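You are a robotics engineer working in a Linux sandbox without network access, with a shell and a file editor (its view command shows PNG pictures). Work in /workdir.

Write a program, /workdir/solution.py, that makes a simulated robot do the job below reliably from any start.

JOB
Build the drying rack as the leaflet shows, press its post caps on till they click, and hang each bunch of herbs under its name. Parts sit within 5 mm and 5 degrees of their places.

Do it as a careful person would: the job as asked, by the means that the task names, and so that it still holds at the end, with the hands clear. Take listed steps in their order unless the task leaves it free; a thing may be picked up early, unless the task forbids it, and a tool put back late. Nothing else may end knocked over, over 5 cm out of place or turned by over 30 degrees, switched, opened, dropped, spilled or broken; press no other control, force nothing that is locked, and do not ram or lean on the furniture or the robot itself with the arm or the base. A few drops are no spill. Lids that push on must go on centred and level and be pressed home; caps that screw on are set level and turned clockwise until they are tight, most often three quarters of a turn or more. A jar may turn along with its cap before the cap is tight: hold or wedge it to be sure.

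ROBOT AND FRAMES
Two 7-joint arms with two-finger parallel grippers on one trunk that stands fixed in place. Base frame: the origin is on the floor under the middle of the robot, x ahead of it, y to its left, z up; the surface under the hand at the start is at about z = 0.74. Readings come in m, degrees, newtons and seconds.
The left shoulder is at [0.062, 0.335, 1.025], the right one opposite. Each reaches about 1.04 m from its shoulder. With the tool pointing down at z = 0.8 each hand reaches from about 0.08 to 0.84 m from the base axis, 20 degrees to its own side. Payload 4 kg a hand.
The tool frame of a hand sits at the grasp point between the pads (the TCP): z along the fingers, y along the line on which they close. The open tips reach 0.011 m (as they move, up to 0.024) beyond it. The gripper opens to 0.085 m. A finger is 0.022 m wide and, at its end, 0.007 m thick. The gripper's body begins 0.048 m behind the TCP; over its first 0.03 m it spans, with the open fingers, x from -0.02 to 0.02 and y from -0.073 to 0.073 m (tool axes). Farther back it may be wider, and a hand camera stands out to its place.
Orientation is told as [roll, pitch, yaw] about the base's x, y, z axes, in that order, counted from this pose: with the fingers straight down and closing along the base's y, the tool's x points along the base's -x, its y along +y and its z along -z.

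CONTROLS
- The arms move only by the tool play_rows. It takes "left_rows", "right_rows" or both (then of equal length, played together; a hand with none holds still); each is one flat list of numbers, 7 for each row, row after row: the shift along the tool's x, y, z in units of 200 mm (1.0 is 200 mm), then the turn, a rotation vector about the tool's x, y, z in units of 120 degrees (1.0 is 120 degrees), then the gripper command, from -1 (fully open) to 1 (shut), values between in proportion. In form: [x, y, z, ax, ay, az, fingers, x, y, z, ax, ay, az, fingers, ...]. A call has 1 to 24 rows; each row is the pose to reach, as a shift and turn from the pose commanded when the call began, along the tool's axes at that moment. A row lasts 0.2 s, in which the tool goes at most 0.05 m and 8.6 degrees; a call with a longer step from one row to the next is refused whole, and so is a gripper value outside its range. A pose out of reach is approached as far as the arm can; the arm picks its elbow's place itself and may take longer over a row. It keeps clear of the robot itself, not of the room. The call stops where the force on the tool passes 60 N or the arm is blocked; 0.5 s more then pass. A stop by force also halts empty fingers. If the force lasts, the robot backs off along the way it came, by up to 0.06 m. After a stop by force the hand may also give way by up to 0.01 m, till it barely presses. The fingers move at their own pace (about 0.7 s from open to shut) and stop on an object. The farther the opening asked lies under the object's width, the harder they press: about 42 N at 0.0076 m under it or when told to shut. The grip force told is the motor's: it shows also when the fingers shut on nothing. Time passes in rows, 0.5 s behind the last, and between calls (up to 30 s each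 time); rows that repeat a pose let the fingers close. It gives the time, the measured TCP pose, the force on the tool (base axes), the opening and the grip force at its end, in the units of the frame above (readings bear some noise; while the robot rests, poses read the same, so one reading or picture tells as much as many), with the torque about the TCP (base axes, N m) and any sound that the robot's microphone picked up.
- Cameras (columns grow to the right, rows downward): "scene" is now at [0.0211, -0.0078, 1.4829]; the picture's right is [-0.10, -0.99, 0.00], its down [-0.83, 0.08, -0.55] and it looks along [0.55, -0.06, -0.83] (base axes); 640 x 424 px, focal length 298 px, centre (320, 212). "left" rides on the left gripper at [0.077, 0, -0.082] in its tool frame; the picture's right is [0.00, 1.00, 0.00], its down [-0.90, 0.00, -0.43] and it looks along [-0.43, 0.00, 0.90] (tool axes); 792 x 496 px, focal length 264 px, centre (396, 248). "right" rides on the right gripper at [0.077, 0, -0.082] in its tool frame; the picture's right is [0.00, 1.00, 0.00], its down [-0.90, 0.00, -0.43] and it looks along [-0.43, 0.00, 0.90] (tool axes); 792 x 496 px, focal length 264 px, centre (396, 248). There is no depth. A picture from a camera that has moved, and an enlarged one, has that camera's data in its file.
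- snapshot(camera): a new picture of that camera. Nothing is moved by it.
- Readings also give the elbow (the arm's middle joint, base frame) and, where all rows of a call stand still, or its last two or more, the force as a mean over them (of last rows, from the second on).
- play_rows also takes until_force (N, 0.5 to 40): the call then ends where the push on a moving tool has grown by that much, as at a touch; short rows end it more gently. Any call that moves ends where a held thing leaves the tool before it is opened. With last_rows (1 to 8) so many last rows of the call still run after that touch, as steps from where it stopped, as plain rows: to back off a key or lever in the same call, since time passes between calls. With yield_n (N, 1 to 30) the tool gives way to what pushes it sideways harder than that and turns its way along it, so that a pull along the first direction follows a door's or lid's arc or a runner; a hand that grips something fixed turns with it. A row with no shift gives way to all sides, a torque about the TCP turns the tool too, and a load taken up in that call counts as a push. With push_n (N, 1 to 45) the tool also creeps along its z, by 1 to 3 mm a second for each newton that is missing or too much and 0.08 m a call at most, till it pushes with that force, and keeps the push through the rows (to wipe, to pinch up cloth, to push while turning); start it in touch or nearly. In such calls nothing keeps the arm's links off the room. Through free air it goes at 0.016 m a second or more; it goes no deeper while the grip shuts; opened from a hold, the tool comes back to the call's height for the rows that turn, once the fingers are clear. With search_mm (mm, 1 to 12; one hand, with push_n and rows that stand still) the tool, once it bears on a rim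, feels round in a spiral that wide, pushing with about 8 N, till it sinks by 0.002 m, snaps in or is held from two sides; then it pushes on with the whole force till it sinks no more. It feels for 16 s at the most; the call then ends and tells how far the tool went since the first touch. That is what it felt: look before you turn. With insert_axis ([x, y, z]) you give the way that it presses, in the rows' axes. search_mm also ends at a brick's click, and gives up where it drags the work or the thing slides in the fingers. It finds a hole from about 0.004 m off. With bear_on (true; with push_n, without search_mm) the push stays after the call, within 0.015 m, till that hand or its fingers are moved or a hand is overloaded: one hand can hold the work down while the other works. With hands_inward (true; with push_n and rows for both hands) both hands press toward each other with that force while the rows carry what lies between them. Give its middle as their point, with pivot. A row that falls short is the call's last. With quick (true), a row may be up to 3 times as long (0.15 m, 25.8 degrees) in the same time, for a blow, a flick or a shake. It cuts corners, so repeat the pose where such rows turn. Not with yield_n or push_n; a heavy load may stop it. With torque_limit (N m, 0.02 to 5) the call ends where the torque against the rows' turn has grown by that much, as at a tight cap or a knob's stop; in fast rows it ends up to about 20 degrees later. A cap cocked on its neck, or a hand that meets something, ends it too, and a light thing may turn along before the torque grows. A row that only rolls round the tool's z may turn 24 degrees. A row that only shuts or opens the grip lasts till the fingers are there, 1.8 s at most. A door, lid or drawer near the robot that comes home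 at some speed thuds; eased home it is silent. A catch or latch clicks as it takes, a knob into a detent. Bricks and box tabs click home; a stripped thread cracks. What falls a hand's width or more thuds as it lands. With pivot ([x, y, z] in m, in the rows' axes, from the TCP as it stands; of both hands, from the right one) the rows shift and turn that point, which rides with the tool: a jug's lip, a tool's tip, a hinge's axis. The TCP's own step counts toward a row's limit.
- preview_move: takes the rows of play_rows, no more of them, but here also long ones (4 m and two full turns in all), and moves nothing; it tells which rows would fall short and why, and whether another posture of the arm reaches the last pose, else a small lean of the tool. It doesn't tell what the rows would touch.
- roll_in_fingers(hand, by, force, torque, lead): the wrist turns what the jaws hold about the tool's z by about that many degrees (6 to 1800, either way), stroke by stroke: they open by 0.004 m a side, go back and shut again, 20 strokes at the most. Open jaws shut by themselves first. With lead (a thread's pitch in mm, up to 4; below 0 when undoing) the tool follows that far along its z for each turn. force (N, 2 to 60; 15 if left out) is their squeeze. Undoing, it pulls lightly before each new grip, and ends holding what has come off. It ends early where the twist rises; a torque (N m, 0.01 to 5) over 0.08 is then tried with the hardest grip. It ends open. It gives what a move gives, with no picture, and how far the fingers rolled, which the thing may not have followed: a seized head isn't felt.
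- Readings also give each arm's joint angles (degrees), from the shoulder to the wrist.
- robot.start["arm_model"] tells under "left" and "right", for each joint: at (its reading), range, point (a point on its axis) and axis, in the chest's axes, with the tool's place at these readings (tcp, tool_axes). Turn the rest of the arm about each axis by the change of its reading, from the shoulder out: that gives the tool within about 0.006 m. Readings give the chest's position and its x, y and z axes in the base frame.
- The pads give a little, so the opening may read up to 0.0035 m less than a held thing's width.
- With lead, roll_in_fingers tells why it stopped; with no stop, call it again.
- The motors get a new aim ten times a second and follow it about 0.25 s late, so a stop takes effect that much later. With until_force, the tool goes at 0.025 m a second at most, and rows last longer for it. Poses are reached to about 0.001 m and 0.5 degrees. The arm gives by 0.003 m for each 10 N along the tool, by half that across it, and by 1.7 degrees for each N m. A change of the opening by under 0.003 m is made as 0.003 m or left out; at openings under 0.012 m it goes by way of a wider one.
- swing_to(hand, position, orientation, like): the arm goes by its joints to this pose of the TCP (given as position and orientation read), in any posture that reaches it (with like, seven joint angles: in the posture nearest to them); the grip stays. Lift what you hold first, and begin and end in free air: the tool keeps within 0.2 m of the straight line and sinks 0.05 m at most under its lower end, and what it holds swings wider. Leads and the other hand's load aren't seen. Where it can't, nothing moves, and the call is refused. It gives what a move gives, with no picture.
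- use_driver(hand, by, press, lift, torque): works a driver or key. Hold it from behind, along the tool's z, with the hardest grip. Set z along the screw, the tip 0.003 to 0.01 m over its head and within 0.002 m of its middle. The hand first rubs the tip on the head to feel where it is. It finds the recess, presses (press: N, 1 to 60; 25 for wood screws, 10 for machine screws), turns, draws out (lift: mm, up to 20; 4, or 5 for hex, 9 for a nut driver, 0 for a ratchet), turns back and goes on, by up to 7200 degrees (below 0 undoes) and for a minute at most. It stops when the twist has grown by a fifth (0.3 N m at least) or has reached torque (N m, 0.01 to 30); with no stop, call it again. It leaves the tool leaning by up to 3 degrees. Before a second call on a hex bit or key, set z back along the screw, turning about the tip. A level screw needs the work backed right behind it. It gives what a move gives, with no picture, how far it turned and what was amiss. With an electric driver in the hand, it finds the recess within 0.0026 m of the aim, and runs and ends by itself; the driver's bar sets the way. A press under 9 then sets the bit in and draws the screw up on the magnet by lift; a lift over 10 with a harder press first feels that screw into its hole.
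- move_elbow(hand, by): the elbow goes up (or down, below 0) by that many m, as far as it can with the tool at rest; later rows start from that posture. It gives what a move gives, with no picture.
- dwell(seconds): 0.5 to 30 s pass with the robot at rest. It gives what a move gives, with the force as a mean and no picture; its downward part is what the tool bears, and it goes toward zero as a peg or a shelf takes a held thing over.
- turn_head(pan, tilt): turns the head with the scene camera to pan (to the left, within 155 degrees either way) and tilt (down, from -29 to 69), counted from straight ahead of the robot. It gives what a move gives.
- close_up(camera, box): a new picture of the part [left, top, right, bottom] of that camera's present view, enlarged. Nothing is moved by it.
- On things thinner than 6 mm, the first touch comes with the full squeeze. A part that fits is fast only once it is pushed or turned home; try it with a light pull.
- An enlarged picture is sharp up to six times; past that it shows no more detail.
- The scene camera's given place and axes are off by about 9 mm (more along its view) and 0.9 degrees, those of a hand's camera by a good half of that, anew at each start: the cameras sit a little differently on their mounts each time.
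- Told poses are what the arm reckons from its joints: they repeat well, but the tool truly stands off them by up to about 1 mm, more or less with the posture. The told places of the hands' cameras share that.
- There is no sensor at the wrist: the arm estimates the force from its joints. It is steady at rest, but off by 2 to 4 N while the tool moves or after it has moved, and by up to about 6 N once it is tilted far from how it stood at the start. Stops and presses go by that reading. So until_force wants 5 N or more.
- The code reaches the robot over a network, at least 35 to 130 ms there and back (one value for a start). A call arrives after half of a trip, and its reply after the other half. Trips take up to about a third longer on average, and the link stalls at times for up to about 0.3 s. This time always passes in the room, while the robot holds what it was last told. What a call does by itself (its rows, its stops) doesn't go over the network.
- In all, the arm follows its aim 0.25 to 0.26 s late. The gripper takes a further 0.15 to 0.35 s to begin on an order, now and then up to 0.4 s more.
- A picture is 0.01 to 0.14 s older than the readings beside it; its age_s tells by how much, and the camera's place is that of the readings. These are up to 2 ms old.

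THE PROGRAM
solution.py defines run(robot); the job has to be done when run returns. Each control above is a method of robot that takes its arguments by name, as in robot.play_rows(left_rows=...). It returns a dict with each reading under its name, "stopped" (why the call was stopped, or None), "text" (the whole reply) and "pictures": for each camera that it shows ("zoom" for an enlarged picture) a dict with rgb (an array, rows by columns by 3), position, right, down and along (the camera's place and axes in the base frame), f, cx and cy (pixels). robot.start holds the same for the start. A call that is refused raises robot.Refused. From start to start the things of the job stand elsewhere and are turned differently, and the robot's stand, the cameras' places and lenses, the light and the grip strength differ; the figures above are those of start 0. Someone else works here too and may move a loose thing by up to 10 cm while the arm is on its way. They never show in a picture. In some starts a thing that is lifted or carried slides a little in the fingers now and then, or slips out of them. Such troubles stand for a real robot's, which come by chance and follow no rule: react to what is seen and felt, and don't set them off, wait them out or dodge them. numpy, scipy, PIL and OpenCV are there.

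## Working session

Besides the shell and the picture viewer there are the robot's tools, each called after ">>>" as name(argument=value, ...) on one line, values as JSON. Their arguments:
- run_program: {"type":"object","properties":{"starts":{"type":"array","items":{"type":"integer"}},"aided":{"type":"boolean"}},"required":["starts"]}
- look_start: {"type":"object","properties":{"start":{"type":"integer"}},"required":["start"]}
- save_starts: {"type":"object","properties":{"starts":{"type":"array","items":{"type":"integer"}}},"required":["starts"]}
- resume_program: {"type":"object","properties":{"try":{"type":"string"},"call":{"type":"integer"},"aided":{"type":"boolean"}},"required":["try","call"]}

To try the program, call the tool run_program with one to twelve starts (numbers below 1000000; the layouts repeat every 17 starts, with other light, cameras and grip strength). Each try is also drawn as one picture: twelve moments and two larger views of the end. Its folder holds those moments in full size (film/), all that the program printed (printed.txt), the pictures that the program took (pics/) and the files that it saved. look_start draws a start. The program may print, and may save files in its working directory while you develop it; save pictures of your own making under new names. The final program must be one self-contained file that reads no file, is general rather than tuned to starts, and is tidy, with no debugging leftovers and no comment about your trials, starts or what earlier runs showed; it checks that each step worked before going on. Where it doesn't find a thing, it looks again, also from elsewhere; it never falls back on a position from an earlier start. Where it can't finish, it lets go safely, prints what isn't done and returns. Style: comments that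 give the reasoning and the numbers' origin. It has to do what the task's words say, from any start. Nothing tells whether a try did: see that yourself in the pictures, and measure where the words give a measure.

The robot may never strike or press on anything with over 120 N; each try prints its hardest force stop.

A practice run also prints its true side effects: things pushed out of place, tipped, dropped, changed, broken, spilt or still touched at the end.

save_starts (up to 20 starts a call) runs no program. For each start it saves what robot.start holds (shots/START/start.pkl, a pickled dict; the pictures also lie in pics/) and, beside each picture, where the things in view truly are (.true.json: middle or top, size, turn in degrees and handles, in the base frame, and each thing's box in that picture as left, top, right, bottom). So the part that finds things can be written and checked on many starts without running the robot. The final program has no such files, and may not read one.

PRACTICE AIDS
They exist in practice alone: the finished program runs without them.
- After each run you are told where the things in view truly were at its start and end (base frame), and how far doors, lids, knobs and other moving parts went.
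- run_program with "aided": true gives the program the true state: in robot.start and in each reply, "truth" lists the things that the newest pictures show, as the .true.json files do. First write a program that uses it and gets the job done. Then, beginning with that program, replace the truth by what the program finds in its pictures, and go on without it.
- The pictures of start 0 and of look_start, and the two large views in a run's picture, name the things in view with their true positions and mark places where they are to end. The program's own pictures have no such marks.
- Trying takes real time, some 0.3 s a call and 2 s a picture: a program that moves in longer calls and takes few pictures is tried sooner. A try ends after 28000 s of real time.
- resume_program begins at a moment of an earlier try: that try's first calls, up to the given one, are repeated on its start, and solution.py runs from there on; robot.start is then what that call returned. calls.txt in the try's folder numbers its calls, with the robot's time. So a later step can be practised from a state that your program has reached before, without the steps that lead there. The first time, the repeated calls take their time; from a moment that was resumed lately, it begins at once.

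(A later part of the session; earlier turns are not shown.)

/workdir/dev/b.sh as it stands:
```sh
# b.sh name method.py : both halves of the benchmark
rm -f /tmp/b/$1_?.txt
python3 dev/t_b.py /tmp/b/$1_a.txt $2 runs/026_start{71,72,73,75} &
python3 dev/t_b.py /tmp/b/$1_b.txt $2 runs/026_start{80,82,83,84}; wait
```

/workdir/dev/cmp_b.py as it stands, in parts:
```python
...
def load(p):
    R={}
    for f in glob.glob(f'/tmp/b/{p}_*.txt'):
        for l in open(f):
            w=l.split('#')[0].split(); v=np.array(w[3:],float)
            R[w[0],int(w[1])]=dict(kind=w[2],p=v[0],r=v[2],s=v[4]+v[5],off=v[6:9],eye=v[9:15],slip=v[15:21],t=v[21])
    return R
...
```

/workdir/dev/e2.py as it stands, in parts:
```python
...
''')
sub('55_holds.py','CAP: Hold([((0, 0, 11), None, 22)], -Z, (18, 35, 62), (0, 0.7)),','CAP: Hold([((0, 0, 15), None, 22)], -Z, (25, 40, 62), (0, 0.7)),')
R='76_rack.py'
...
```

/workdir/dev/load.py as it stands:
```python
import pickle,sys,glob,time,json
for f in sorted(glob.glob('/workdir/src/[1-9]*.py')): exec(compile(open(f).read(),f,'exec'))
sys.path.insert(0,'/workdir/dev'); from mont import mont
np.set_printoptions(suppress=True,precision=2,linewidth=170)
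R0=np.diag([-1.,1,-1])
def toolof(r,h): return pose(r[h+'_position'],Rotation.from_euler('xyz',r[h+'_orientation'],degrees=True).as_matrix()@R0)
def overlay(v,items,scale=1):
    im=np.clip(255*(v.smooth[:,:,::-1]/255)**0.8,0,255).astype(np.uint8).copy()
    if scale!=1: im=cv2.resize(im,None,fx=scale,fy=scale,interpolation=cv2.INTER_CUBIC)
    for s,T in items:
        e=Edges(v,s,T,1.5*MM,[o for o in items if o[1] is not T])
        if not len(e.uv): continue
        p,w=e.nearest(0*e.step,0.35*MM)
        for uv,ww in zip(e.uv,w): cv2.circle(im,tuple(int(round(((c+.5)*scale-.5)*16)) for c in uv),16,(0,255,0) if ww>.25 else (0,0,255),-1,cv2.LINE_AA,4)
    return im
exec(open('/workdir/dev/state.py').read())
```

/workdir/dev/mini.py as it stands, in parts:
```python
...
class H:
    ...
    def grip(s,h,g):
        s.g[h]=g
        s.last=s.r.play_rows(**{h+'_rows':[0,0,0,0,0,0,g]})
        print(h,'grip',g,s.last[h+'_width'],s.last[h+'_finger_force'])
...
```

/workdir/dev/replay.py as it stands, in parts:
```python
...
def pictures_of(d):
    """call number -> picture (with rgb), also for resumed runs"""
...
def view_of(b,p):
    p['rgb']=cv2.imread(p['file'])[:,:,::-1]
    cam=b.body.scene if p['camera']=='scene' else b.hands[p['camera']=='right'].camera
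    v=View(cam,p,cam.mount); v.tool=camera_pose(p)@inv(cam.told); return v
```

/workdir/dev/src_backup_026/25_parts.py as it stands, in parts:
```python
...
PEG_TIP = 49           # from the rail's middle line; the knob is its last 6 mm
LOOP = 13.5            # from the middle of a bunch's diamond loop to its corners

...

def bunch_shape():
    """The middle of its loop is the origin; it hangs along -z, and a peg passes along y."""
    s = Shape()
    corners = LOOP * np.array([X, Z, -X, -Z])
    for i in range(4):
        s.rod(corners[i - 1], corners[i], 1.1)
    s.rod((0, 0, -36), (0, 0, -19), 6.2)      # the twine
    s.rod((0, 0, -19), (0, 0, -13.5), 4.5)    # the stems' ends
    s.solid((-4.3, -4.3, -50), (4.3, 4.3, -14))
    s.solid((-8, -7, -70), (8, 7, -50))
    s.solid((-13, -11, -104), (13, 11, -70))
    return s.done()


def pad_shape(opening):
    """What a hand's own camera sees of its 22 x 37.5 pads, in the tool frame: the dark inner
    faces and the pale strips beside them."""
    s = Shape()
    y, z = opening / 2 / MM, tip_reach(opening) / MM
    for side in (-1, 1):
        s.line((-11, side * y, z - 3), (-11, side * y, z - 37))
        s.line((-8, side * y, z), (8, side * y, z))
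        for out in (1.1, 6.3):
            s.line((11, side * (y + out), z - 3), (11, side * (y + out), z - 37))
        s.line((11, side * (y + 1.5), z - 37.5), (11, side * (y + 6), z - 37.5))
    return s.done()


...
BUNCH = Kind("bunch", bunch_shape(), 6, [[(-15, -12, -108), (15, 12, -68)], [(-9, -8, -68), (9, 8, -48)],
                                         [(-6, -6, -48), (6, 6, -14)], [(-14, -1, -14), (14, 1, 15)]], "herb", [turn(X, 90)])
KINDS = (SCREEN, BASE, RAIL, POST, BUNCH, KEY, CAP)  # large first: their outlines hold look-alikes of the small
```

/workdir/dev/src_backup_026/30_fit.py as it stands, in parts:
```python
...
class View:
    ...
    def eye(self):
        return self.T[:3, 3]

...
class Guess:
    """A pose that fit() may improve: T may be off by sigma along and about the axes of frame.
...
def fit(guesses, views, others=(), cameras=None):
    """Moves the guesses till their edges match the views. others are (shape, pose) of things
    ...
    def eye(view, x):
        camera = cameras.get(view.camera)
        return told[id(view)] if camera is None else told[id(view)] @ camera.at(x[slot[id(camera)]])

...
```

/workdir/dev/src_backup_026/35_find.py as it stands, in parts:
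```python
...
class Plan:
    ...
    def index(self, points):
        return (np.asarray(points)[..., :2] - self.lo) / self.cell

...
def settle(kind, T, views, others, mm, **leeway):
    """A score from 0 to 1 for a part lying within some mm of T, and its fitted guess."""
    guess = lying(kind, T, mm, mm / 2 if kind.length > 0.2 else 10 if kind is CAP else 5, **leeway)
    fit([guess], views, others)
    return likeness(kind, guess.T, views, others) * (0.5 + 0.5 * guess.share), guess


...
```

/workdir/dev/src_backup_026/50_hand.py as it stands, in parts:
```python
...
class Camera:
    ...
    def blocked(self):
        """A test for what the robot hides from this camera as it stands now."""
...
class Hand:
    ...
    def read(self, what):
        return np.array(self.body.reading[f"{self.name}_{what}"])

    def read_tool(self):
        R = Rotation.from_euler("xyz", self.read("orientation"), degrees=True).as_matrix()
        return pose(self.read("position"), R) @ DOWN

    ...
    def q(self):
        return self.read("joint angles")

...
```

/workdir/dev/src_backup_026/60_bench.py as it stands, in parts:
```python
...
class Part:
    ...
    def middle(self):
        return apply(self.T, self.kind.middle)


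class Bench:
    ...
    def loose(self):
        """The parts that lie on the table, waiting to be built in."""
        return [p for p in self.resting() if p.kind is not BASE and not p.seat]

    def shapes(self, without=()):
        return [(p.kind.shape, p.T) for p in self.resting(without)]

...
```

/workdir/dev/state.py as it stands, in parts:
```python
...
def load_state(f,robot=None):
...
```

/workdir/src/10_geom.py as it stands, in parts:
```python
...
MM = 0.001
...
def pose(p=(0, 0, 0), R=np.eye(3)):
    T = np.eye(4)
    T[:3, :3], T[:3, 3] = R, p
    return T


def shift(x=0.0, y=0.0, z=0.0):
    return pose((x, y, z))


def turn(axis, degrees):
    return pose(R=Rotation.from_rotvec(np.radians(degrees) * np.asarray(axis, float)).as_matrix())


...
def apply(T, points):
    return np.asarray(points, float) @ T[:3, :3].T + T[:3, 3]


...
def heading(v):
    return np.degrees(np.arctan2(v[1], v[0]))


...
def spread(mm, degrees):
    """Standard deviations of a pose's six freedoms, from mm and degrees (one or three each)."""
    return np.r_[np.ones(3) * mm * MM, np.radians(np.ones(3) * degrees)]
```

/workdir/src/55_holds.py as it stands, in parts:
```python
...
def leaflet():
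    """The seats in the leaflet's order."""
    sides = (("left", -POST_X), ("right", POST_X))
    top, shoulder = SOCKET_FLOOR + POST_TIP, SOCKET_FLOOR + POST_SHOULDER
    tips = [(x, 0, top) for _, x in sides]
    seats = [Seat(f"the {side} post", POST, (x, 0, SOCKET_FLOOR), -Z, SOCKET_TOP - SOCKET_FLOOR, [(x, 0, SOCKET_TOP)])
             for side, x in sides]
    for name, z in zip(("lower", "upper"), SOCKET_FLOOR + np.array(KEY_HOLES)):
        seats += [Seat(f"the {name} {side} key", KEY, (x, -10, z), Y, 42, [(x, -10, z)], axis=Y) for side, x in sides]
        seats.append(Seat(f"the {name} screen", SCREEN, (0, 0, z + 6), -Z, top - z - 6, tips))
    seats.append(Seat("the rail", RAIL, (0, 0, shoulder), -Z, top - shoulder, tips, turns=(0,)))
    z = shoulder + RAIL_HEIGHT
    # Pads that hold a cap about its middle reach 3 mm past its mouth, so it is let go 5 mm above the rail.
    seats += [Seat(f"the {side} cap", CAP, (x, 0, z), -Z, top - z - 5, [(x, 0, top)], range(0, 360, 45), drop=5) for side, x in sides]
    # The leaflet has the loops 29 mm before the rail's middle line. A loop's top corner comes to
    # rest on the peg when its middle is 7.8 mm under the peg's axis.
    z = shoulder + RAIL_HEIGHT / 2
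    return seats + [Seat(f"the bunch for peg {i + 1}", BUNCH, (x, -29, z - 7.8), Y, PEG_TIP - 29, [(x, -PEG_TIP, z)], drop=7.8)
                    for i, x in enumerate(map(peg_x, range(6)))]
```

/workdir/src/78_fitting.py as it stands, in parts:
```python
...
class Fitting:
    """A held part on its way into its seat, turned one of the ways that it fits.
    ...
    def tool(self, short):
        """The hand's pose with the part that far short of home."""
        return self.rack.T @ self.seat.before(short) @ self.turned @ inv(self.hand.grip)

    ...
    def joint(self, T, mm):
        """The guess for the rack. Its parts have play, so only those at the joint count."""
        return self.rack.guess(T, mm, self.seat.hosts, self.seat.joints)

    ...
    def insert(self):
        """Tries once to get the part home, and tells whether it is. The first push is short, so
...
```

```bash
cd /workdir && cat src/35_find.py; python3 - <<'EOF'
import json,glob
f=sorted(glob.glob('/workdir/shots/*/*scene*.true.json')+glob.glob('/workdir/shots/*/pics/*scene*.true.json'))[0]
d=json.load(open(f)); 
for t in (d if isinstance(d,list) else d.get('things',d)): print(str(t)[:260])
EOF
```

```text
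# ---------------------------------------------------------------- finding parts on the table

TABLE = 0.74   # the height that the task gives; the survey refines it
LIKELY = 0.47  # parts in plain view score 0.6 to 0.95, and look-alikes under 0.45


def tones(view):
    """The picture as brightness, warmth (red over blue) and green, in logarithms and relative
    to the table, which cancels the light's strength and cast. The table's colour is the
    commonest one that a camera first sees at table height ahead of the robot."""
    if not hasattr(view, "tones"):
        r, g, b = np.log(view.smooth + 14).transpose(2, 0, 1)
        colour = np.dstack([(r + g + b) / 3, r - b, g - (r + b) / 2])
        if view.camera.table is None:
            points = Plan((0.4, -0.5), (0.9, 0.5), 0.01).points(TABLE)
            sample = view.at(colour, view.project(points[view.shows(points)])[0])
            alike = cdist(sample[::10, 1:], sample[:, 1:]) < 0.06
            view.camera.table = np.median(sample[alike[alike.sum(1).argmax()]], axis=0)
        sample = colour[::3, ::3].reshape(-1, 3)
        sample = sample[sample[:, 0] > np.log(55)]  # the black fingers have no colour to speak of
        table = sample[np.abs(sample[:, 1:] - view.camera.table[1:]).max(1) < 0.06]
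        view.tones = colour - (np.median(table, axis=0) if len(table) > 1000 else view.camera.table)
        # Shade moves the table's colour by up to 0.1; the palest flowers lie 0.3 from it.
        view.things = np.clip((np.hypot(view.tones[..., 1], 1.6 * view.tones[..., 2]) - 0.11) / 0.12, 0, 1)
        view.wood = np.clip((view.tones[..., 1] - 0.25) / 0.2, 0, 1)  # wood is 0.6 to 0.8 warmer
    return view.tones


def colours(views, points, shapes=(), of="tones"):
    """The tones (or the share of things other than bare table) at points, averaged over the
    views that show them; NaN where none does."""
    total, count = 0.0, np.zeros(len(points))
    for view in views:
        tones(view)
        seen = view.shows(points)
        for shape, T in shapes:
            seen[seen] = ~hidden(shape.boxes, apply(inv(T), points[seen]), apply(inv(T), view.eye))
        weight = seen / np.sum((points - view.eye) ** 2, axis=1) ** 2  # near views are the sharper
        values = view.at(getattr(view, of), view.project(points)[0]).reshape(len(points), -1)
        total, count = total + weight[:, None] * values, count + weight
    return total / np.where(count > 0, count, np.nan)[:, None]


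def average(values, otherwise):
    values = values[np.isfinite(values).all(1)]
    return values.mean(0) if len(values) >= 3 else np.full(values.shape[1], otherwise)


class Plan:
    """A grid over the table, seen from above: rows along x, columns along y."""

    def __init__(self, lo, hi, cell):
        self.lo, self.cell = np.array(lo[:2], float), cell
        self.shape = tuple(np.ceil((np.array(hi[:2]) - self.lo) / cell).astype(int) + 1)

    def point(self, index, z=0.0):
        index = np.asarray(index, float)
        return np.concatenate([self.lo + index * self.cell, np.full(index.shape[:-1] + (1,), z)], axis=-1)

    def points(self, z):
        return self.point(np.indices(self.shape).reshape(2, -1).T, z)

    def index(self, points):
        return (np.asarray(points)[..., :2] - self.lo) / self.cell

    def footprint(self, boxes, T, margin=0.0):
        mask = np.zeros(self.shape, np.uint8)
        for lo, hi in boxes:
            corners = apply(T, list(itertools.product(*zip(lo - margin, hi + margin))))
            hull = cv2.convexHull(np.rint(16 * self.index(corners)[:, ::-1]).astype(np.int32))
            cv2.fillConvexPoly(mask, hull, 1, cv2.LINE_8, 4)
        return mask > 0

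    def outline(self, kind, T, margin=0.0):
        return binary_fill_holes(self.footprint(kind.bulk, T, margin))


def hull(mask):
    outline = cv2.convexHull(np.argwhere(mask)[:, ::-1].astype(np.int32))
    return cv2.fillConvexPoly(np.zeros(mask.shape, np.uint8), outline, 1) > 0


def centred(kind, cell):
    """A grid about the origin that holds a part at any turn."""
    half = np.ceil((kind.length / 2 * 1.1 + 0.02) / cell) * cell
    return Plan((-half, -half), (half - cell / 2, half - cell / 2), cell)


def template(kind, T, cell):
    """A part's plan at T as weights: the part sums to 1, a band of table round it to -1."""
    plan = centred(kind, cell)
    inside = plan.footprint(kind.shape.boxes, T, -cell / 3)
    filled = binary_fill_holes(plan.footprint(kind.bulk if kind is not BUNCH else kind.shape.boxes, T))
    gap = distance_transform_edt(~filled) * cell
    band = (gap > 3 * MM) & (gap < 11 * MM)
    return (inside / inside.sum() - band / band.sum()).astype(np.float32)


def candidates(kind, rest, plan, things, level, count):
    """The poses at which a part's plan best matches the map of things, which is NaN off the table."""
    off, things = binary_dilation(np.isnan(things), iterations=3), np.nan_to_num(things, nan=1.0)
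    step = 3 if kind.length > 0.2 else 10
    best, yaws = np.full(plan.shape, -1.0, np.float32), np.zeros(plan.shape)
    for yaw in range(0, 360, step):
        score = cv2.filter2D(things, -1, template(kind, turn(Z, yaw) @ rest, plan.cell), borderType=cv2.BORDER_REPLICATE)
        yaws[score > best] = yaw
        best = np.maximum(best, score)
    found, best[off] = [], -1
    while len(found) < count and best.max() > 0.35:
        index = np.unravel_index(best.argmax(), best.shape)
        found.append(pose(plan.point(index, level)) @ turn(Z, yaws[index]))
        best[plan.outline(kind, found[-1] @ rest, 8 * MM)] = -1
        best[index] = -1
    return found


def lying(kind, T, mm, degrees, height=0.7, tilt=0.15):
    """The guess for a part that lies on the table. A bunch has no flat face to lie level on."""
    height, tilt = (max(height, 2.0), 3.0) if kind is BUNCH else (height, tilt)
    return Guess(kind.shape, T, spread((mm, mm, height), (tilt, tilt, degrees)), pose(apply(T, kind.middle)))


def likeness(kind, T, views, others=()):
    """How well the pictures show this part lying at T, from 0 to 1: it must cover its place
    in its own tone, with bare table about it."""
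    rng = np.random.default_rng(0)
    boxes = kind.shape.boxes
    sizes = np.cbrt(np.prod(boxes[:, 1] - boxes[:, 0], axis=1))  # so that pegs and tenons have a say
    picked = boxes[rng.choice(len(boxes), 300, p=sizes / sizes.sum())]
    inner = apply(T, picked[:, 0] + rng.uniform(0.15, 0.85, (300, 3)) * (picked[:, 1] - picked[:, 0]))
    corners = apply(T, kind.corners)
    plan = Plan(corners.min(0) - 0.012, corners.max(0) + 0.012, 2 * MM)
    gap = distance_transform_edt(~plan.outline(kind, T)) * plan.cell
    band = plan.point(np.argwhere((gap > 3 * MM) & (gap < 8 * MM)), corners[:, 2].min())
    cover = colours(views, inner, others, "things")
    if np.isfinite(cover).mean() < 0.25:
        return 0.0
    about = colours(views, band, list(others) + [(kind.shape, T)], "things" if kind is BUNCH else "wood")
    bare = 1 - average(about, 1.0)[0]
    light, warmth, green = np.nanmedian(colours(views, inner, others), axis=0)
    # Walnut is 0.3 to 0.9 darker than the table, the pale wood about as bright. Glare may pale either.
    amiss = {"dark": sum((light > -0.1, warmth < 0.35, green > 0.03)), "light": sum((light < -0.3, warmth < 0.35)),
             "herb": 9 * (stems(T, views) < 0.06)}[kind.tone]
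    return average(cover, 0.0)[0] * bare * 0.75 ** amiss


def patch(T, x, y, z):
    """Points that fill a box (ranges in mm) of a part at T."""
    return apply(T, np.array(list(itertools.product(*(np.linspace(*r, 6) for r in (x, y, z))))) * MM)


def stems(T, views):
    """How green a bunch at T is between its twine and its flowers."""
    return average(colours(views, patch(T, (-3, 3), (-3, 3), (-60, -42))), 0.0)[2]


def flowers(T, views):
    return average(colours(views, patch(T, (-9, 9), (-4, 4), (-100, -78))), 0.0)


def labels(T, views):
    return np.array([average(colours(views, patch(T, peg_x(i) + np.array([-15, 15]), (-6, 6), (RAIL_HEIGHT,) * 2)), 0.0)
                     for i in range(6)])


def settle(kind, T, views, others, mm, **leeway):
    """A score from 0 to 1 for a part lying within some mm of T, and its fitted guess."""
    guess = lying(kind, T, mm, mm / 2 if kind.length > 0.2 else 10 if kind is CAP else 5, **leeway)
    fit([guess], views, others)
    return likeness(kind, guess.T, views, others) * (0.5 + 0.5 * guess.share), guess


def look_alikes(kind, T):
    """The poses that a part at T may be mistaken for, with T first: from afar a post's foot is
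    hardly told from its top, or a cap's mouth from its dome or side."""
    middle = pose(apply(T, kind.middle))
    yaws = {POST: (0, 180), RAIL: (0, 180), CAP: range(0, 360, 30)}.get(kind, (0,))
    return [middle @ turn(Z, yaw) @ inv(middle) @ T for yaw in yaws]


def spot(kind, rests, views, plan, things, level, others, count):
    """The poses of up to count parts of a kind, the likeliest first. things is the map of what
    is still unexplained, and others are the (shape, pose) of the parts already known."""
    found = []
    for rest in rests:
        for place in candidates(kind, rest, plan, things, level, count + 2):
            tries = [settle(kind, T, views, others, 3.0) for T in look_alikes(kind, place @ rest)]
            found.append(max(tries, key=lambda t: t[0]))
    note(kind.name, np.array(sorted((f[0] for f in found), reverse=True)))  # dev
    distinct = []
    for score, guess in sorted(found, key=lambda t: -t[0]):
        middle = apply(guess.T, kind.middle)
        # A long part that runs out of the pictures would match anywhere along its length.
        whole = np.any([view.shows(apply(guess.T, kind.corners)) for view in views], axis=0).mean() > 0.85
        if score > LIKELY and whole and all(np.linalg.norm(apply(U, kind.middle) - middle) > 0.02 for U in distinct):
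            distinct.append(guess.T)
    return distinct[:count]


def reconcile(views, points):
    """For each hand's camera, the turn about its TCP that makes the views agree best on where
    among these points things lie. It is rough, but unlike edges it has no false rests."""
    cameras = list(dict.fromkeys(v.camera for v in views))
    seen = np.array([v.shows(points, 10) for v in views])
    blurred = [cv2.GaussianBlur(v.things, (0, 0), 2.5) for v in views]

    def turns(x):
        return {c: inv(c.on_tool) @ twist(np.r_[0, 0, 0, r]) @ c.on_tool for c, r in zip(cameras, x.reshape(-1, 3))}

    def mismatch(x):
        maps = np.array([v.at(b, v.project(points, v.T @ turns(x)[v.camera])[0]) for v, b in zip(views, blurred)])
        return (maps - (maps * seen).sum(0) / np.maximum(seen.sum(0), 1))[seen]

    x, step = np.zeros(3 * len(cameras)), np.radians(0.2)
    for _ in range(8):
        J = np.array([mismatch(x + e) - mismatch(x - e) for e in step * np.eye(len(x))]).T / (2 * step)
        x -= np.linalg.lstsq(J, mismatch(x), rcond=None)[0]
    return turns(x)


def calibrate_on_pads(camera, views):
    """The shift of a hand's camera that lays the open pads where it sees them. Its place is told to
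    about 3 mm across its view and 6 mm along it."""
    views = [copy.copy(view) for view in views if view.camera is camera]
    for view in views:
        view.T, view.blocked = camera.on_tool, unblocked
    shape, origin = pad_shape(camera.hand.width), np.eye(4)
    shifts = itertools.product((-5, 0, 5), (-5, 0, 5), (-14, -7, 0, 7, 14))
    tries = [Guess(shape, pose(camera.on_tool[:3, :3] @ s * MM), spread(2.5, 0), origin) for s in shifts]
    for pads in tries:
        fit([pads], views)
    pads = Guess(shape, max(tries, key=lambda guess: guess.score).T, spread(1, 0), origin)
    fit([pads], views)
    note("pads", pads.share, pads.shown, pads.T[:3, 3] / MM)  # dev
    return inv(camera.on_tool) @ inv(pads.T) @ camera.on_tool


{'name': 'rack base', 'centre': [0.608, -0.067, 0.757], 'size': [0.32, 0.11, 0.034], 'yaw': -91.0, 'tilt': 0, 'foot_top_z': [0.74, 0.774], 'box': [265, 170, 369, 206]}
{'name': 'rack post', 'centre': [0.352, -0.06, 0.75], 'size': [0.02, 0.02, 0.27], 'yaw': 87.0, 'tilt': 90, 'foot_top_z': [0.74, 0.76], 'box': [272, 255, 372, 268]}
{'name': 'drying screen', 'centre': [0.541, 0.175, 0.748], 'size': [0.312, 0.09, 0.016], 'yaw': 5.0, 'tilt': 0, 'foot_top_z': [0.74, 0.756], 'box': [223, 170, 257, 259]}
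{'name': 'wooden key', 'centre': [0.467, -0.579, 0.746], 'size': [0.02, 0.071, 0.012], 'yaw': 83.0, 'tilt': 0, 'foot_top_z': [0.74, 0.752], 'box': [481, 203, 489, 213]}
{'name': 'wooden key', 'centre': [0.609, -0.456, 0.746], 'size': [0.02, 0.071, 0.012], 'yaw': -162.0, 'tilt': 0, 'foot_top_z': [0.74, 0.752], 'box': [423, 176, 444, 186]}
{'name': 'rack post', 'centre': [0.412, -0.048, 0.75], 'size': [0.02, 0.02, 0.27], 'yaw': 91.0, 'tilt': 90, 'foot_top_z': [0.74, 0.76], 'box': [268, 234, 363, 251]}
{'name': 'drying screen', 'centre': [0.652, 0.336, 0.748], 'size': [0.312, 0.09, 0.016], 'yaw': 2.0, 'tilt': 0, 'foot_top_z': [0.74, 0.756], 'box': [169, 149, 208, 229]}
{'name': 'wooden key', 'centre': [0.394, -0.484, 0.746], 'size': [0.02, 0.071, 0.012], 'yaw': -128.0, 'tilt': 0, 'foot_top_z': [0.74, 0.752], 'box': [459, 227, 472, 248]}
{'name': 'wooden key', 'centre': [0.472, -0.478, 0.746], 'size': [0.02, 0.071, 0.012], 'yaw': 12.0, 'tilt': 0, 'foot_top_z': [0.74, 0.752], 'box': [444, 208, 468, 219]}
{'name': 'lavender bunch', 'centre': [0.569, -0.331, 0.752], 'size': [0.032, 0.024, 0.124], 'yaw': -89.0, 'tilt': 90, 'foot_top_z': [0.74, 0.764], 'box': [393, 177, 410, 208]}
{'name': 'marigold bunch', 'centre': [0.441, -0.266, 0.752], 'size': [0.032, 0.024, 0.124], 'yaw': -86.0, 'tilt': 90, 'foot_top_z': [0.74, 0.764], 'box': [380, 210, 400, 247]}
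{'name': 'mint bunch', 'centre': [0.568, -0.383, 0.752], 'size': [0.032, 0.024, 0.124], 'yaw': -92.0, 'tilt': 90, 'foot_top_z': [0.74, 0.764], 'box': [409, 176, 425, 208]}
{'name': 'rose bunch', 'centre': [0.385, -0.387, 0.752], 'size': [0.032, 0.024, 0.124], 'yaw': -83.0, 'tilt': 90, 'foot_top_z': [0.74, 0.764], 'box': [424, 223, 448, 261]}
{'name': 'chamomile bunch', 'centre': [0.585, -0.272, 0.752], 'size': [0.032, 0.024, 0.124], 'yaw': -96.0, 'tilt': 90, 'foot_top_z': [0.74, 0.764], 'box': [375, 174, 388, 205]}
{'name': 'cornflower bunch', 'centre': [0.416, -0.327, 0.752], 'size': [0.032, 0.024, 0.124], 'yaw': -86.0, 'tilt': 90, 'foot_top_z': [0.74, 0.764], 'box': [402, 216, 423, 253]}
{'name': 'peg rail', 'centre': [0.485, -0.069, 0.749], 'size': [0.304, 0.061, 0.018], 'yaw': -96.0, 'tilt': 0, 'foot_top_z': [0.74, 0.758], 'box': [270, 209, 372, 230]}
```

```bash
cd /workdir && cat > /tmp/z.py <<'EOF'
exec(open('/workdir/dev/replay.py').read())
for d in sorted(glob.glob('/workdir/runs/026_start7[235]')+glob.glob('/workdir/runs/026_start8[03]')):
    for f in sorted(glob.glob(d+'/state_*.pkl'),key=lambda f:int(f.split('_')[-1][:-4])):
        B=load_state(f)
        for h in B.hands:
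            if h.load and h.load.kind is BUNCH:
                T=h.tool@h.grip
                print(f[14:],'level %.4f'%B.bench.level,'loop/neck/flowers z',(apply(T,np.array([(0,0,0),(0,0,-28),(0,0,-90)])*MM)[:,2]-0.05-0.74)/MM,'neck in tool',apply(h.grip,(0,0,-0.028))/MM,'axis',h.grip[:3,2],'w',round(h.gripped/MM,1))
EOF
python3 /tmp/z.py; grep -n "bunch" runs/026_start73/notes.txt | sed -n 1,30p | cut -c1-160
```

```text
026_start72/state_467.pkl level 0.7384 loop/neck/flowers z [15.2  14.62 13.33] neck in tool [ 0.64 -1.06 12.87] axis [ 0.99  0.01 -0.15] w 12.3
026_start72/state_500.pkl level 0.7384 loop/neck/flowers z [11.89 11.21  9.7 ] neck in tool [-0.23  0.3  15.23] axis [-0.96  0.   -0.28] w 12.3
026_start72/state_530.pkl level 0.7384 loop/neck/flowers z [15.62 14.85 13.17] neck in tool [ 0.21 -0.42 14.09] axis [ 0.99 -0.   -0.16] w 12.3
026_start72/state_567.pkl level 0.7384 loop/neck/flowers z [13.16 13.01 12.67] neck in tool [ 1.86  0.3  14.1 ] axis [ 0.87 -0.02 -0.5 ] w 12.3
026_start72/state_616.pkl level 0.7384 loop/neck/flowers z [14.97 12.96  8.5 ] neck in tool [ 1.63 -0.47 17.07] axis [-0.95  0.   -0.33] w 12.3
026_start72/state_667.pkl level 0.7384 loop/neck/flowers z [12.98 12.81 12.43] neck in tool [ 1.17 -0.7  14.13] axis [ 0.92  0.02 -0.39] w 12.3
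026_start73/state_535.pkl level 0.7399 loop/neck/flowers z [17.66 16.04 12.45] neck in tool [ 1.02  0.77 14.35] axis [ 1.   -0.02  0.08] w 12.4
026_start73/state_570.pkl level 0.7399 loop/neck/flowers z [12.56 12.26 11.58] neck in tool [ 1.73  0.64 14.42] axis [-1.   -0.   -0.01] w 12.4
026_start73/state_603.pkl level 0.7399 loop/neck/flowers z [17.39 15.83 12.39] neck in tool [ 0.96  0.74 14.53] axis [ 1.   -0.02  0.08] w 12.4
026_start73/state_638.pkl level 0.7399 loop/neck/flowers z [14.68 14.29 13.43] neck in tool [ 0.26 -0.73 14.44] axis [ 0.96  0.02 -0.27] w 12.4
026_start73/state_676.pkl level 0.7399 loop/neck/flowers z [16.91 16.05 14.14] neck in tool [ 0.73 -0.01 11.76] axis [0.99 0.   0.1 ] w 12.4
026_start73/state_716.pkl level 0.7399 loop/neck/flowers z [15.57 15.36 14.89] neck in tool [ 0.69  0.78 13.88] axis [ 0.99 -0.02 -0.14] w 12.4
026_start75/state_521.pkl level 0.7390 loop/neck/flowers z [17.12 15.34 11.39] neck in tool [ 0.7   0.62 14.44] axis [ 1.   -0.03 -0.07] w 12.5
026_start75/state_557.pkl level 0.7390 loop/neck/flowers z [14.68 15.4  17.01] neck in tool [ 1.66 -0.82 13.67] axis [ 0.97  0.02 -0.23] w 12.5
026_start75/state_587.pkl level 0.7390 loop/neck/flowers z [16.54 16.22 15.52] neck in tool [ 0.87 -0.8  14.67] axis [ 1.    0.01 -0.01] w 12.5
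026_start75/state_617.pkl level 0.7390 loop/neck/flowers z [14.1  14.41 15.1 ] neck in tool [-0.04 -0.7  15.37] axis [ 0.97  0.01 -0.25] w 12.5
026_start75/state_650.pkl level 0.7390 loop/neck/flowers z [17.55 16.64 14.64] neck in tool [ 0.83 -0.02 14.32] axis [ 1.   -0.   -0.04] w 12.5
026_start75/state_684.pkl level 0.7390 loop/neck/flowers z [13.56 13.75 14.18] neck in tool [-0.15 -0.7  15.36] axis [ 0.97  0.01 -0.26] w 12.5
026_start80/state_494.pkl level 0.7393 loop/neck/flowers z [16.47 15.04 11.87] neck in tool [ 0.42  0.74 14.73] axis [ 1.   -0.02  0.08] w 12.3
026_start80/state_531.pkl level 0.7393 loop/neck/flowers z [14.25 14.08 13.69] neck in tool [ 1.27 -0.22 13.79] axis [ 0.96  0.01 -0.26] w 12.3
026_start80/state_579.pkl level 0.7393 loop/neck/flowers z [14.59 14.06 12.89] neck in tool [ 1.95  0.64 12.6 ] axis [ 0.96 -0.02 -0.28] w 12.3
026_start80/state_611.pkl level 0.7393 loop/neck/flowers z [15.16 15.51 16.27] neck in tool [ 0.19  0.69 15.16] axis [ 0.99 -0.02 -0.12] w 12.3
026_start80/state_655.pkl level 0.7393 loop/neck/flowers z [13.52 13.79 14.4 ] neck in tool [ 0.48  0.57 13.72] axis [ 0.97 -0.02 -0.25] w 12.3
026_start80/state_688.pkl level 0.7393 loop/neck/flowers z [15.08 15.09 15.1 ] neck in tool [ 0.27 -0.59 14.91] axis [ 0.99  0.02 -0.13] w 12.3
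026_start83/state_521.pkl level 0.7377 loop/neck/flowers z [13.74 13.25 12.17] neck in tool [ 1.93  0.47 11.76] axis [ 0.99 -0.02 -0.15] w 12.3
026_start83/state_556.pkl level 0.7377 loop/neck/flowers z [12.16 12.47 13.15] neck in tool [ 1.97  0.63 12.95] axis [ 0.97 -0.02 -0.25] w 12.3
026_start83/state_586.pkl level 0.7377 loop/neck/flowers z [13.6  13.17 12.22] neck in tool [ 0.6  -0.52 12.37] axis [ 0.99  0.01 -0.15] w 11.9
026_start83/state_616.pkl level 0.7377 loop/neck/flowers z [11.59 12.18 13.47] neck in tool [ 0.71  0.6  15.24] axis [ 0.97 -0.03 -0.24] w 12.3
026_start83/state_648.pkl level 0.7377 loop/neck/flowers z [12.97 13.62 15.06] neck in tool [ 0.03 -0.88 15.87] axis [ 0.97  0.03 -0.23] w 12.3
026_start83/state_679.pkl level 0.7377 loop/neck/flowers z [11.87 12.4  13.59] neck in tool [ 1.29  0.62 14.53] axis [ 0.93 -0.02 -0.36] w 12.3
16:[13 21s] bunch [0.8  0.79 0.79 0.76 0.76 0.74 0.04 0.03]
341:[527 885s] fill the bunch for peg 1 right 5.93 [ 0.77 -0.23  0.75]
343:[530 891s] confirm bunch 0.89 0.78 60 [-0.58  4.04 -1.25 -2.54 -0.16 -0.96]
344:[533 897s] took bunch 12.4 29.3 [-0.2 -0.4  0.3]
345:[534 897s] confirm bunch 0.94 0.89 61 [-0.12 -0.32  1.28  0.05  1.23  1.5 ]
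360:[560 939s] holds the bunch for peg 1 0.72 134 0.86 [ 0.32  0.2  -0.57 -0.17 -1.05 -1.87]
362:[560 939s] fill the bunch for peg 2 right 4.33 [ 0.56 -0.17  0.75]
365:[565 951s] confirm bunch 0.87 0.78 40 [-0.    0.22 -0.82 -0.02 -0.88 -1.57]
366:[568 957s] took bunch 12.4 30.3 [ 0.3 -1.3  1.1]
367:[569 957s] confirm bunch 0.86 0.8 15 [ 1.16  0.6  -1.1  -1.43 -0.26  0.53]
384:[593 988s] holds the bunch for peg 2 0.82 114 0.93 [-0.4  -0.07 -0.64 -0.33 -0.91  0.12]
386:[593 988s] fill the bunch for peg 3 right 5.61 [ 0.76 -0.28  0.75]
389:[598 1001s] confirm bunch 0.88 0.78 60 [-0.15  4.8  -1.34 -2.93  0.43 -0.92]
390:[601 1006s] took bunch 12.4 30.9 [-0.3 -0.3 -0.6]
391:[602 1006s] confirm bunch 0.92 0.84 63 [ 0.08 -0.41  1.08  0.28  1.47  1.88]
406:[629 1050s] holds the bunch for peg 3 0.74 125 0.83 [ 0.09  0.38 -0.6  -1.43 -0.81  1.07]
408:[629 1050s] fill the bunch for peg 4 right 2.49 [ 0.54 -0.32  0.75]
411:[633 1060s] confirm bunch 0.95 0.92 86 [ 0.5   3.99 -0.11 -0.79  1.57 -0.86]
412:[636 1066s] took bunch 12.4 30.0 [ 0.9  0.3 -0.1]
413:[637 1066s] confirm bunch 0.82 0.92 84 [ 0.35 -0.34  1.11 -0.23 -1.23  1.69]
430:[667 1107s] holds the bunch for peg 4 0.77 145 0.91 [ 0.19 -0.15 -0.22  0.01  0.23 -2.66]
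432:[667 1107s] fill the bunch for peg 5 right 5.96 [ 0.73 -0.17  0.75]
435:[671 1117s] confirm bunch 0.86 0.73 60 [-0.6   1.14 -1.41 -0.91 -0.66  0.6 ]
436:[674 1123s] took bunch 12.4 30.7 [ 0.1 -0.5  1.1]
437:[675 1123s] confirm bunch 0.97 0.94 63 [ 0.6   2.81  1.37 -0.46  0.15  2.72]
455:[707 1170s] holds the bunch for peg 5 0.81 124 0.66 [ 0.01 -1.59 -0.41  0.53 -0.66 -4.41]
457:[707 1170s] fill the bunch for peg 6 right 4.85 [ 0.6  -0.23  0.75]
460:[711 1182s] confirm bunch 0.88 0.85 72 [ 0.05  2.94  0.09 -0.59  0.3  -1.34]
461:[714 1187s] took bunch 12.4 30.6 [0.1 0.2 0.4]
462:[715 1187s] confirm bunch 0.86 0.85 78 [-0.11  0.7   0.91 -0.59  1.25  1.71]
```

```bash
cd /workdir && cat > /tmp/b/shape.py <<'EOF'
import inspect
_src=open('/workdir/src/25_parts.py').read(); _src=_src[_src.index('def bunch_shape'):_src.index('def pad_shape')]
def mk(loop,wire,tw):
    g=dict(globals()); g['LOOP']=loop; exec(_src.replace('corners[i], 1.1','corners[i], %f'%wire).replace('-19), 6.2','-19), %f'%tw),g); return g['bunch_shape']()
GRID=[(l,w,6.2) for l in (13.2,13.5,13.8,14.1,14.4) for w in (0.9,1.1,1.3)]+[(13.5,1.1,t) for t in (5.9,6.5)]
SH=[mk(*p) for p in GRID]
_m=Fitting.measure
def measure(self,mm,pushed=0.0):
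    _m(self,mm,pushed); views,(p,r),others,w,eye=last['show']; S=[]
    for s in SH:
        a=Guess(s,p.T,spread((.8,.6,.8),(4,1,.7)),p.frame); fit([a,self.joint(r.T,0.7)],[copy.copy(v) for v in views],others,{w:self.eye(eye.T)}); S.append(a.score)
    print(*np.round(S,1),file=open('/tmp/b/shapes.dat','a'))
Fitting.measure=measure
EOF
rm -f /tmp/b/shapes.dat; KIND=bunch bash dev/b.sh sh /tmp/b/shape.py; python3 -c "
import numpy as np; a=np.loadtxt('/tmp/b/shapes.dat').mean(0); print(a[:15].reshape(5,3).round(1),a[15:])"
```

```text
[[20.7 23.4 27.6]
 [20.5 27.5 28. ]
 [20.  28.  33. ]
 [20.1 27.  38.3]
 [17.8 26.7 34.2]] [27.21627907 26.12325581]
```

```bash
cd /workdir && sed -i 's/^GRID=.*/GRID=[(l,w,6.2) for l in (13.8,14.0,14.2,14.4) for w in (1.25,1.4,1.55,1.7)]/' /tmp/b/shape.py && sed -i 's/corners\[i\], 1.1/corners[i], 1.3/; s/^LOOP = 13.5 /LOOP = 14.1 /' src/25_parts.py && sed -i "s/corners\[i\], 1.1'/corners[i], 1.3'/" /tmp/b/shape.py && rm -f /tmp/b/shapes.dat; KIND=bunch bash dev/b.sh sh /tmp/b/shape.py; python3 -c "
import numpy as np; a=np.loadtxt('/tmp/b/shapes.dat').mean(0); print(a.reshape(4,4).round(1))"; cat /tmp/b/sh_*.txt | cut -c10-140
```

```text
[[33.3 34.6 26.1 18.9]
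 [38.2 38.8 26.3 18.2]
 [38.8 39.4 25.8 18.1]
 [36.  36.1 25.3 17.1]]
71 524 bunch 0.84 134 0.78 725 40.6 193.9 1.8 58.7 5.6 3.7 -0.7 1.7 0.0 -0.3 0.2 -2.2 -0.4 4.5 -0.5 -0.1 0.3 10.9 # 
72 474 bunch 0.83 140 0.80 622 40.0 154.9 0.3 58.0 6.0 1.4 0.7 -0.6 -0.0 0.1 -0.0 -2.3 0.2 3.3 -0.9 -1.7 0.1 10.7 # 
72 505 bunch 0.82 100 0.90 618 34.5 226.1 0.4 62.8 -0.1 3.1 -0.7 0.7 -0.3 -0.1 -0.0 -0.3 0.1 0.2 -1.7 1.6 0.4 11.2 # 
72 539 bunch 0.86 138 0.83 900 43.0 240.0 -0.0 55.8 4.7 1.4 -0.0 -0.6 -0.2 0.1 0.1 -2.6 -0.3 3.9 0.3 -1.6 0.6 8.3 # 
72 575 bunch 0.83 127 0.77 861 32.7 222.7 -0.0 58.0 2.0 0.2 1.1 -0.6 0.1 0.3 -0.2 -1.5 -0.3 3.2 0.4 0.5 -0.1 13.0 # 
72 623 bunch 0.90 100 0.89 614 37.7 205.3 -4.1 54.8 -2.1 0.4 0.5 0.6 0.1 -0.1 0.4 -4.0 0.0 1.8 -0.5 4.2 -0.6 11.2 # 
72 677 bunch 0.85 128 0.66 765 37.0 130.6 -5.7 59.5 0.8 1.4 1.3 -0.4 0.2 0.0 0.5 -1.0 0.1 1.3 -2.1 -0.6 0.4 11.6 # 
73 545 bunch 0.82 152 0.82 637 50.1 178.8 0.5 59.0 3.3 -0.2 0.8 1.1 -0.0 0.2 0.2 -2.3 -0.2 3.1 0.8 -3.2 0.2 11.2 # 
73 575 bunch 0.93 105 0.94 661 41.7 284.3 -0.3 60.3 -1.2 1.5 1.1 0.5 -0.1 -0.0 0.1 -1.3 0.1 0.9 -2.5 0.8 0.8 11.7 # 
73 613 bunch 0.84 152 0.83 948 48.8 280.9 0.7 54.0 0.6 0.8 0.2 1.0 -0.1 0.0 0.1 -2.5 -0.2 3.5 0.5 -3.1 0.1 8.1 # 
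73 646 bunch 0.86 140 0.86 906 42.7 309.8 0.2 56.7 2.1 1.1 -0.3 1.8 -0.1 0.0 0.0 -2.4 0.3 3.5 -0.9 -0.9 0.0 13.1 # 
73 687 bunch 0.86 139 0.72 743 44.3 156.8 -0.6 53.8 1.8 0.5 1.6 2.0 0.0 0.1 -0.3 -2.4 0.7 3.4 -2.4 -1.9 -1.6 7.1 # 
73 721 bunch 0.86 138 0.76 625 45.2 181.3 0.8 55.6 3.6 0.9 0.6 1.4 -0.1 0.1 -0.2 -2.4 -0.4 3.7 2.2 -0.5 0.2 6.6 # 
75 531 bunch 0.86 138 0.79 626 43.0 173.3 0.9 55.4 3.3 -0.1 -0.4 1.7 -0.1 -0.1 -0.0 -3.1 -0.3 4.5 0.1 -2.6 0.4 11.4 # 
75 562 bunch 0.81 141 0.83 795 40.1 244.8 -1.2 56.4 2.1 0.5 -1.3 2.0 -0.2 -0.1 -0.0 -2.2 0.1 4.0 4.4 1.6 -1.5 12.6 # 
75 592 bunch 0.87 143 0.78 896 51.7 243.4 1.1 54.5 3.8 -0.6 -1.0 2.9 -0.2 0.1 -0.0 -2.0 0.3 3.9 0.3 -0.5 -0.2 13.1 # 
75 622 bunch 0.85 138 0.81 869 48.2 263.7 0.4 58.8 2.9 0.4 -1.2 2.6 -0.2 -0.1 -0.1 -1.4 0.2 3.0 1.0 0.4 -0.4 18.2 # 
75 659 bunch 0.81 143 0.76 778 36.2 214.9 0.4 56.6 4.0 -0.1 0.8 2.3 -0.1 -0.1 -0.3 -2.7 -0.7 3.2 5.6 -1.0 0.6 7.6 # 
75 692 bunch 0.82 138 0.76 583 41.9 168.3 -2.3 57.4 1.1 -1.2 0.3 2.5 0.1 0.2 -0.3 -1.2 0.3 2.8 1.2 0.5 -0.4 11.1 # 
80 504 bunch 0.88 141 0.83 629 49.2 185.9 0.3 56.4 2.6 0.7 -0.5 0.4 -0.0 0.1 0.1 -2.3 -0.4 3.2 1.6 -3.0 0.2 6.3 # 
80 536 bunch 0.95 129 0.77 784 48.5 211.8 1.5 57.1 3.4 -0.3 0.4 0.4 0.3 -0.1 0.1 -1.7 -0.2 2.5 1.7 -0.4 -0.6 11.8 # 
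80 584 bunch 0.89 139 0.84 916 44.4 294.9 1.0 57.5 5.7 0.6 -0.9 0.1 -0.1 0.2 0.1 -2.8 -0.4 2.9 2.1 -2.0 -0.4 13.1 # 
80 616 bunch 0.87 140 0.82 888 50.3 253.9 -0.5 56.6 1.0 1.3 -0.4 0.6 -0.1 0.1 -0.1 -1.8 -0.4 3.7 2.0 0.7 0.3 7.9 # 
80 660 bunch 0.86 136 0.84 776 43.2 233.4 0.8 58.8 2.1 0.8 -0.5 0.8 -0.0 0.1 -0.0 -1.2 -0.4 2.6 2.6 0.7 0.0 7.7 # 
80 697 bunch 0.91 146 0.81 637 49.7 189.3 0.7 56.5 2.1 1.1 -0.6 0.1 -0.1 0.2 -0.1 -1.8 -0.0 3.6 1.8 0.2 -0.3 7.2 # 
82 483 bunch 0.87 144 0.76 652 48.5 156.6 -0.1 56.1 3.5 0.3 0.1 1.2 -0.2 0.1 0.1 -2.4 0.2 3.6 -0.1 -3.1 -0.4 6.9 # 
82 516 bunch 0.79 132 0.70 910 36.4 163.1 0.5 60.7 1.6 0.5 -0.5 2.7 -0.1 0.1 0.1 -1.3 0.2 1.8 -1.1 -0.5 0.1 13.3 # 
82 547 bunch 0.86 139 0.77 914 44.8 221.0 -1.2 55.7 2.4 0.6 -0.5 1.5 -0.2 0.1 -0.0 -2.6 0.0 4.3 0.2 -2.6 0.2 7.9 # 
82 577 bunch 0.84 141 0.80 889 44.9 221.7 -0.1 58.0 1.8 0.1 -0.0 1.8 -0.1 0.2 -0.1 -1.4 -0.6 3.2 2.4 0.4 0.7 13.2 # 
82 626 bunch 0.83 98 0.79 632 31.7 176.9 1.4 55.1 -1.8 -0.7 1.0 0.3 0.2 0.3 0.7 -3.7 -0.0 3.5 2.1 0.7 -0.4 11.8 # 
82 661 bunch 0.83 136 0.80 591 37.3 168.2 1.0 58.0 3.5 0.2 0.7 1.9 -0.1 0.1 -0.2 -1.9 0.3 4.2 -0.4 0.2 0.1 6.5 # 
83 531 bunch 0.80 124 0.80 740 36.3 206.9 1.7 56.8 3.8 0.5 -2.0 -0.5 0.2 0.1 0.2 -3.0 -0.4 4.0 -0.9 -1.4 0.3 16.5 # 
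83 561 bunch 0.68 127 0.77 788 25.5 216.9 1.1 57.3 3.8 0.0 -2.2 0.0 0.1 0.1 0.1 -1.4 -0.1 3.8 -0.5 0.1 1.2 12.0 # 
83 591 bunch 0.79 127 0.77 841 36.4 221.5 0.9 55.8 3.0 -0.1 -3.2 -0.0 0.0 0.2 0.2 -2.6 -0.2 3.6 -1.3 -1.4 0.5 17.6 # 
83 621 bunch 0.80 137 0.79 880 39.2 239.1 1.2 57.5 2.3 2.3 0.5 0.8 -0.1 0.1 -0.2 -1.2 -0.3 3.0 2.2 1.1 0.1 7.7 # 
83 654 bunch 0.73 145 0.79 824 21.2 237.6 0.5 55.9 3.6 2.2 0.4 -0.1 -0.1 0.2 -0.3 -2.2 -0.1 4.2 -0.2 0.3 -1.0 7.4 # 
83 684 bunch 0.77 141 0.83 634 32.8 199.4 -0.6 57.4 2.4 1.9 0.9 0.4 -0.0 0.3 -0.4 -1.1 -0.4 3.8 1.2 0.7 1.7 11.0 # 
84 536 bunch 0.80 137 0.77 763 39.3 211.2 -0.4 55.2 1.7 0.1 -0.8 0.6 0.0 -0.0 0.1 -2.3 0.2 4.3 -0.9 -1.9 -0.5 7.2 # 
84 572 bunch 0.94 128 0.75 791 48.7 219.8 -0.4 56.4 2.0 -0.5 -1.2 0.1 -0.1 0.0 0.1 -2.1 -0.6 4.8 0.3 1.2 1.2 17.6 # 
84 608 bunch 0.81 137 0.74 842 37.4 205.1 -0.4 54.0 2.8 0.1 -1.3 0.5 0.0 -0.0 0.1 -2.6 0.2 4.4 -0.2 -2.3 -0.1 7.6 # 
84 639 bunch 0.89 125 0.76 758 45.3 200.8 -0.2 56.7 2.6 -0.6 -0.9 0.5 -0.0 0.0 0.0 -2.2 -0.2 4.0 0.8 -0.3 0.1 7.6 # 
84 684 bunch 0.81 137 0.72 641 41.8 148.7 -0.2 57.5 2.1 0.4 -0.6 -0.0 -0.1 0.0 -0.1 -2.2 -0.9 1.6 9.3 -0.2 -0.4 7.0 # 
84 724 bunch 0.89 126 0.79 468 40.7 118.4 -0.3 56.3 3.0 0.4 -0.2 1.2 0.1 -0.0 -0.1 -1.8 0.2 3.1 0.5 -0.7 -0.5 10.7 # 
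```

```bash
cd /workdir && python3 - <<'EOF'
import sys
sys.path.insert(0,'/workdir/dev'); from ed import sub, cut
sub('25_parts.py','corners[i], 1.3)','corners[i], 1.35)')
sub('25_parts.py','[(-14, -1, -14), (14, 1, 15)]]','[(-15, -1, -14), (15, 1, 16)]]')
sub('55_holds.py','when its middle is 7.8 mm under','when its middle is 8 mm under')
sub('55_holds.py','(x, -29, z - 7.8), Y, PEG_TIP - 29, [(x, -PEG_TIP, z)], drop=7.8)','(x, -29, z - 8), Y, PEG_TIP - 29, [(x, -PEG_TIP, z)], drop=8)')
EOF
grep -n "^LOOP" src/25_parts.py
cat > /tmp/z2.py <<'EOF'
exec(open('/workdir/dev/replay.py').read())
import re
def note(*a): pass
_ly=lying
for name,(hh,tt) in (('loose',(2.0,3.0)),('tight',(0.7,1.0))):
  def lying(kind,T,mm,degrees,height=0.7,tilt=0.15): return Guess(kind.shape,T,spread((mm,mm,hh),(tt,tt,degrees)),pose(apply(T,kind.middle)))
  R=[]
  for d in sorted(glob.glob('/workdir/runs/026_start7[235]')+glob.glob('/workdir/runs/026_start8[03]')):
    start,L=pickle.load(open(d+'/log.pkl','rb')); pics=pictures_of(d)
    notes=[(int(l.split()[0][1:]),l.split()[2:]) for l in open(d+'/notes.txt') if re.match(r'\[\d+ \d+s\] ',l)]
    for n,w in notes:
        if w[0]=='CHECKPOINT': state=n; B=None
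        if w[0]=='fill' and w[2]=='bunch':
            B=load_state(f'{d}/state_{state}.pkl'); p=np.array(' '.join(w[8:]).strip('[]').split(),float); part=min(B.bench.loose(),key=lambda q:np.linalg.norm(q.middle-p)); k=0
            z0=apply(part.T,(0,0,0))[2]
            if name=='tight':
                part.T=shift(*part.middle[:2],B.bench.level)@turn(Z,heading(part.T[:,0]))@BUNCH.rests[0]
        if w[0]=='confirm' and w[1]=='bunch' and B:
            B.body.reading=[r for _,_,r in L[:n] if 'time' in r][-1]
            for h in B.hands: h.tool=h.read_tool()
            v=view_of(B,pics[n]); v.camera.hand.tool=v.tool; v.blocked=v.camera.blocked()
            s,g=settle(BUNCH,part.T,[v],B.bench.shapes([part]),2.0); part.T=g.T; k+=1
            if k==2: R.append((z0*1000-740,*((apply(g.T,np.array([(0,0,0),(0,0,-90)])*MM)[:,2]-0.74)/MM),g.share))
  R=np.array(R); print(name,len(R),R.mean(0),R.std(0),R.min(0))
EOF
python3 /tmp/z2.py
```

```text
13:LOOP = 14.1            # from the middle of a bunch's diamond loop to its corners
loose 30 [11.27 10.98 11.78  0.84] [2.03 0.84 1.06 0.07] [6.68 8.69 8.8  0.62]
tight 30 [11.27 11.09 11.18  0.84] [2.03 0.7  0.6  0.08] [6.68 9.25 9.99 0.54]
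```

```bash
cd /workdir && python3 dev/names.py; (for s in $(sed -n '1,17p' dev/states.txt); do python3 dev/t_sim.py $s 2>&1 | cut -c1-200 | tail -4; done > /tmp/sim.txt &) ; timeout 570 python3 dev/t_m.py runs/026_start72 440 640 2>&1 | cut -c1-170; sleep 200; cat /tmp/sim.txt
```

```text
undefined set()
unused ['_get', '_none', '_io', '_os', 'persistent_id', 'persistent_load', '_js']
unknown self attrs set()
unread attrs {'wood'}
Traceback (most recent call last):
  File "/workdir/dev/t_m.py", line 48, in <module>
    try: F.measure(2.0 if first or prev=='reach' else 1.5 if prev=='groped' else 0.7,pushed=max(0,before-F.short)*(F.way[2]>-0.5) if prev=='pushed' else 0)
                                                                                                  ^^^^^^
NameError: name 'before' is not defined
== runs/023_start34/state_59.pkl OK 39 s
   aside bunch 4 4.52 [ 0.49 -0.33  0.75]
== runs/025_start52/state_29.pkl OK 37 s
   
== runs/023_start36/state_76.pkl OK 45 s
   aside rail 1 3.76 [0.45 0.06 0.75]
   aside key 4 4.74 [ 0.51 -0.46  0.75]
   aside cap 41 7.2 [0.51 0.19 0.75]
== runs/019_start3/state_64.pkl OK 38 s
   aside rail 2 3.96 [ 0.49 -0.06  0.75]
   aside key 2 4.46 [ 0.56 -0.45  0.74]
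```

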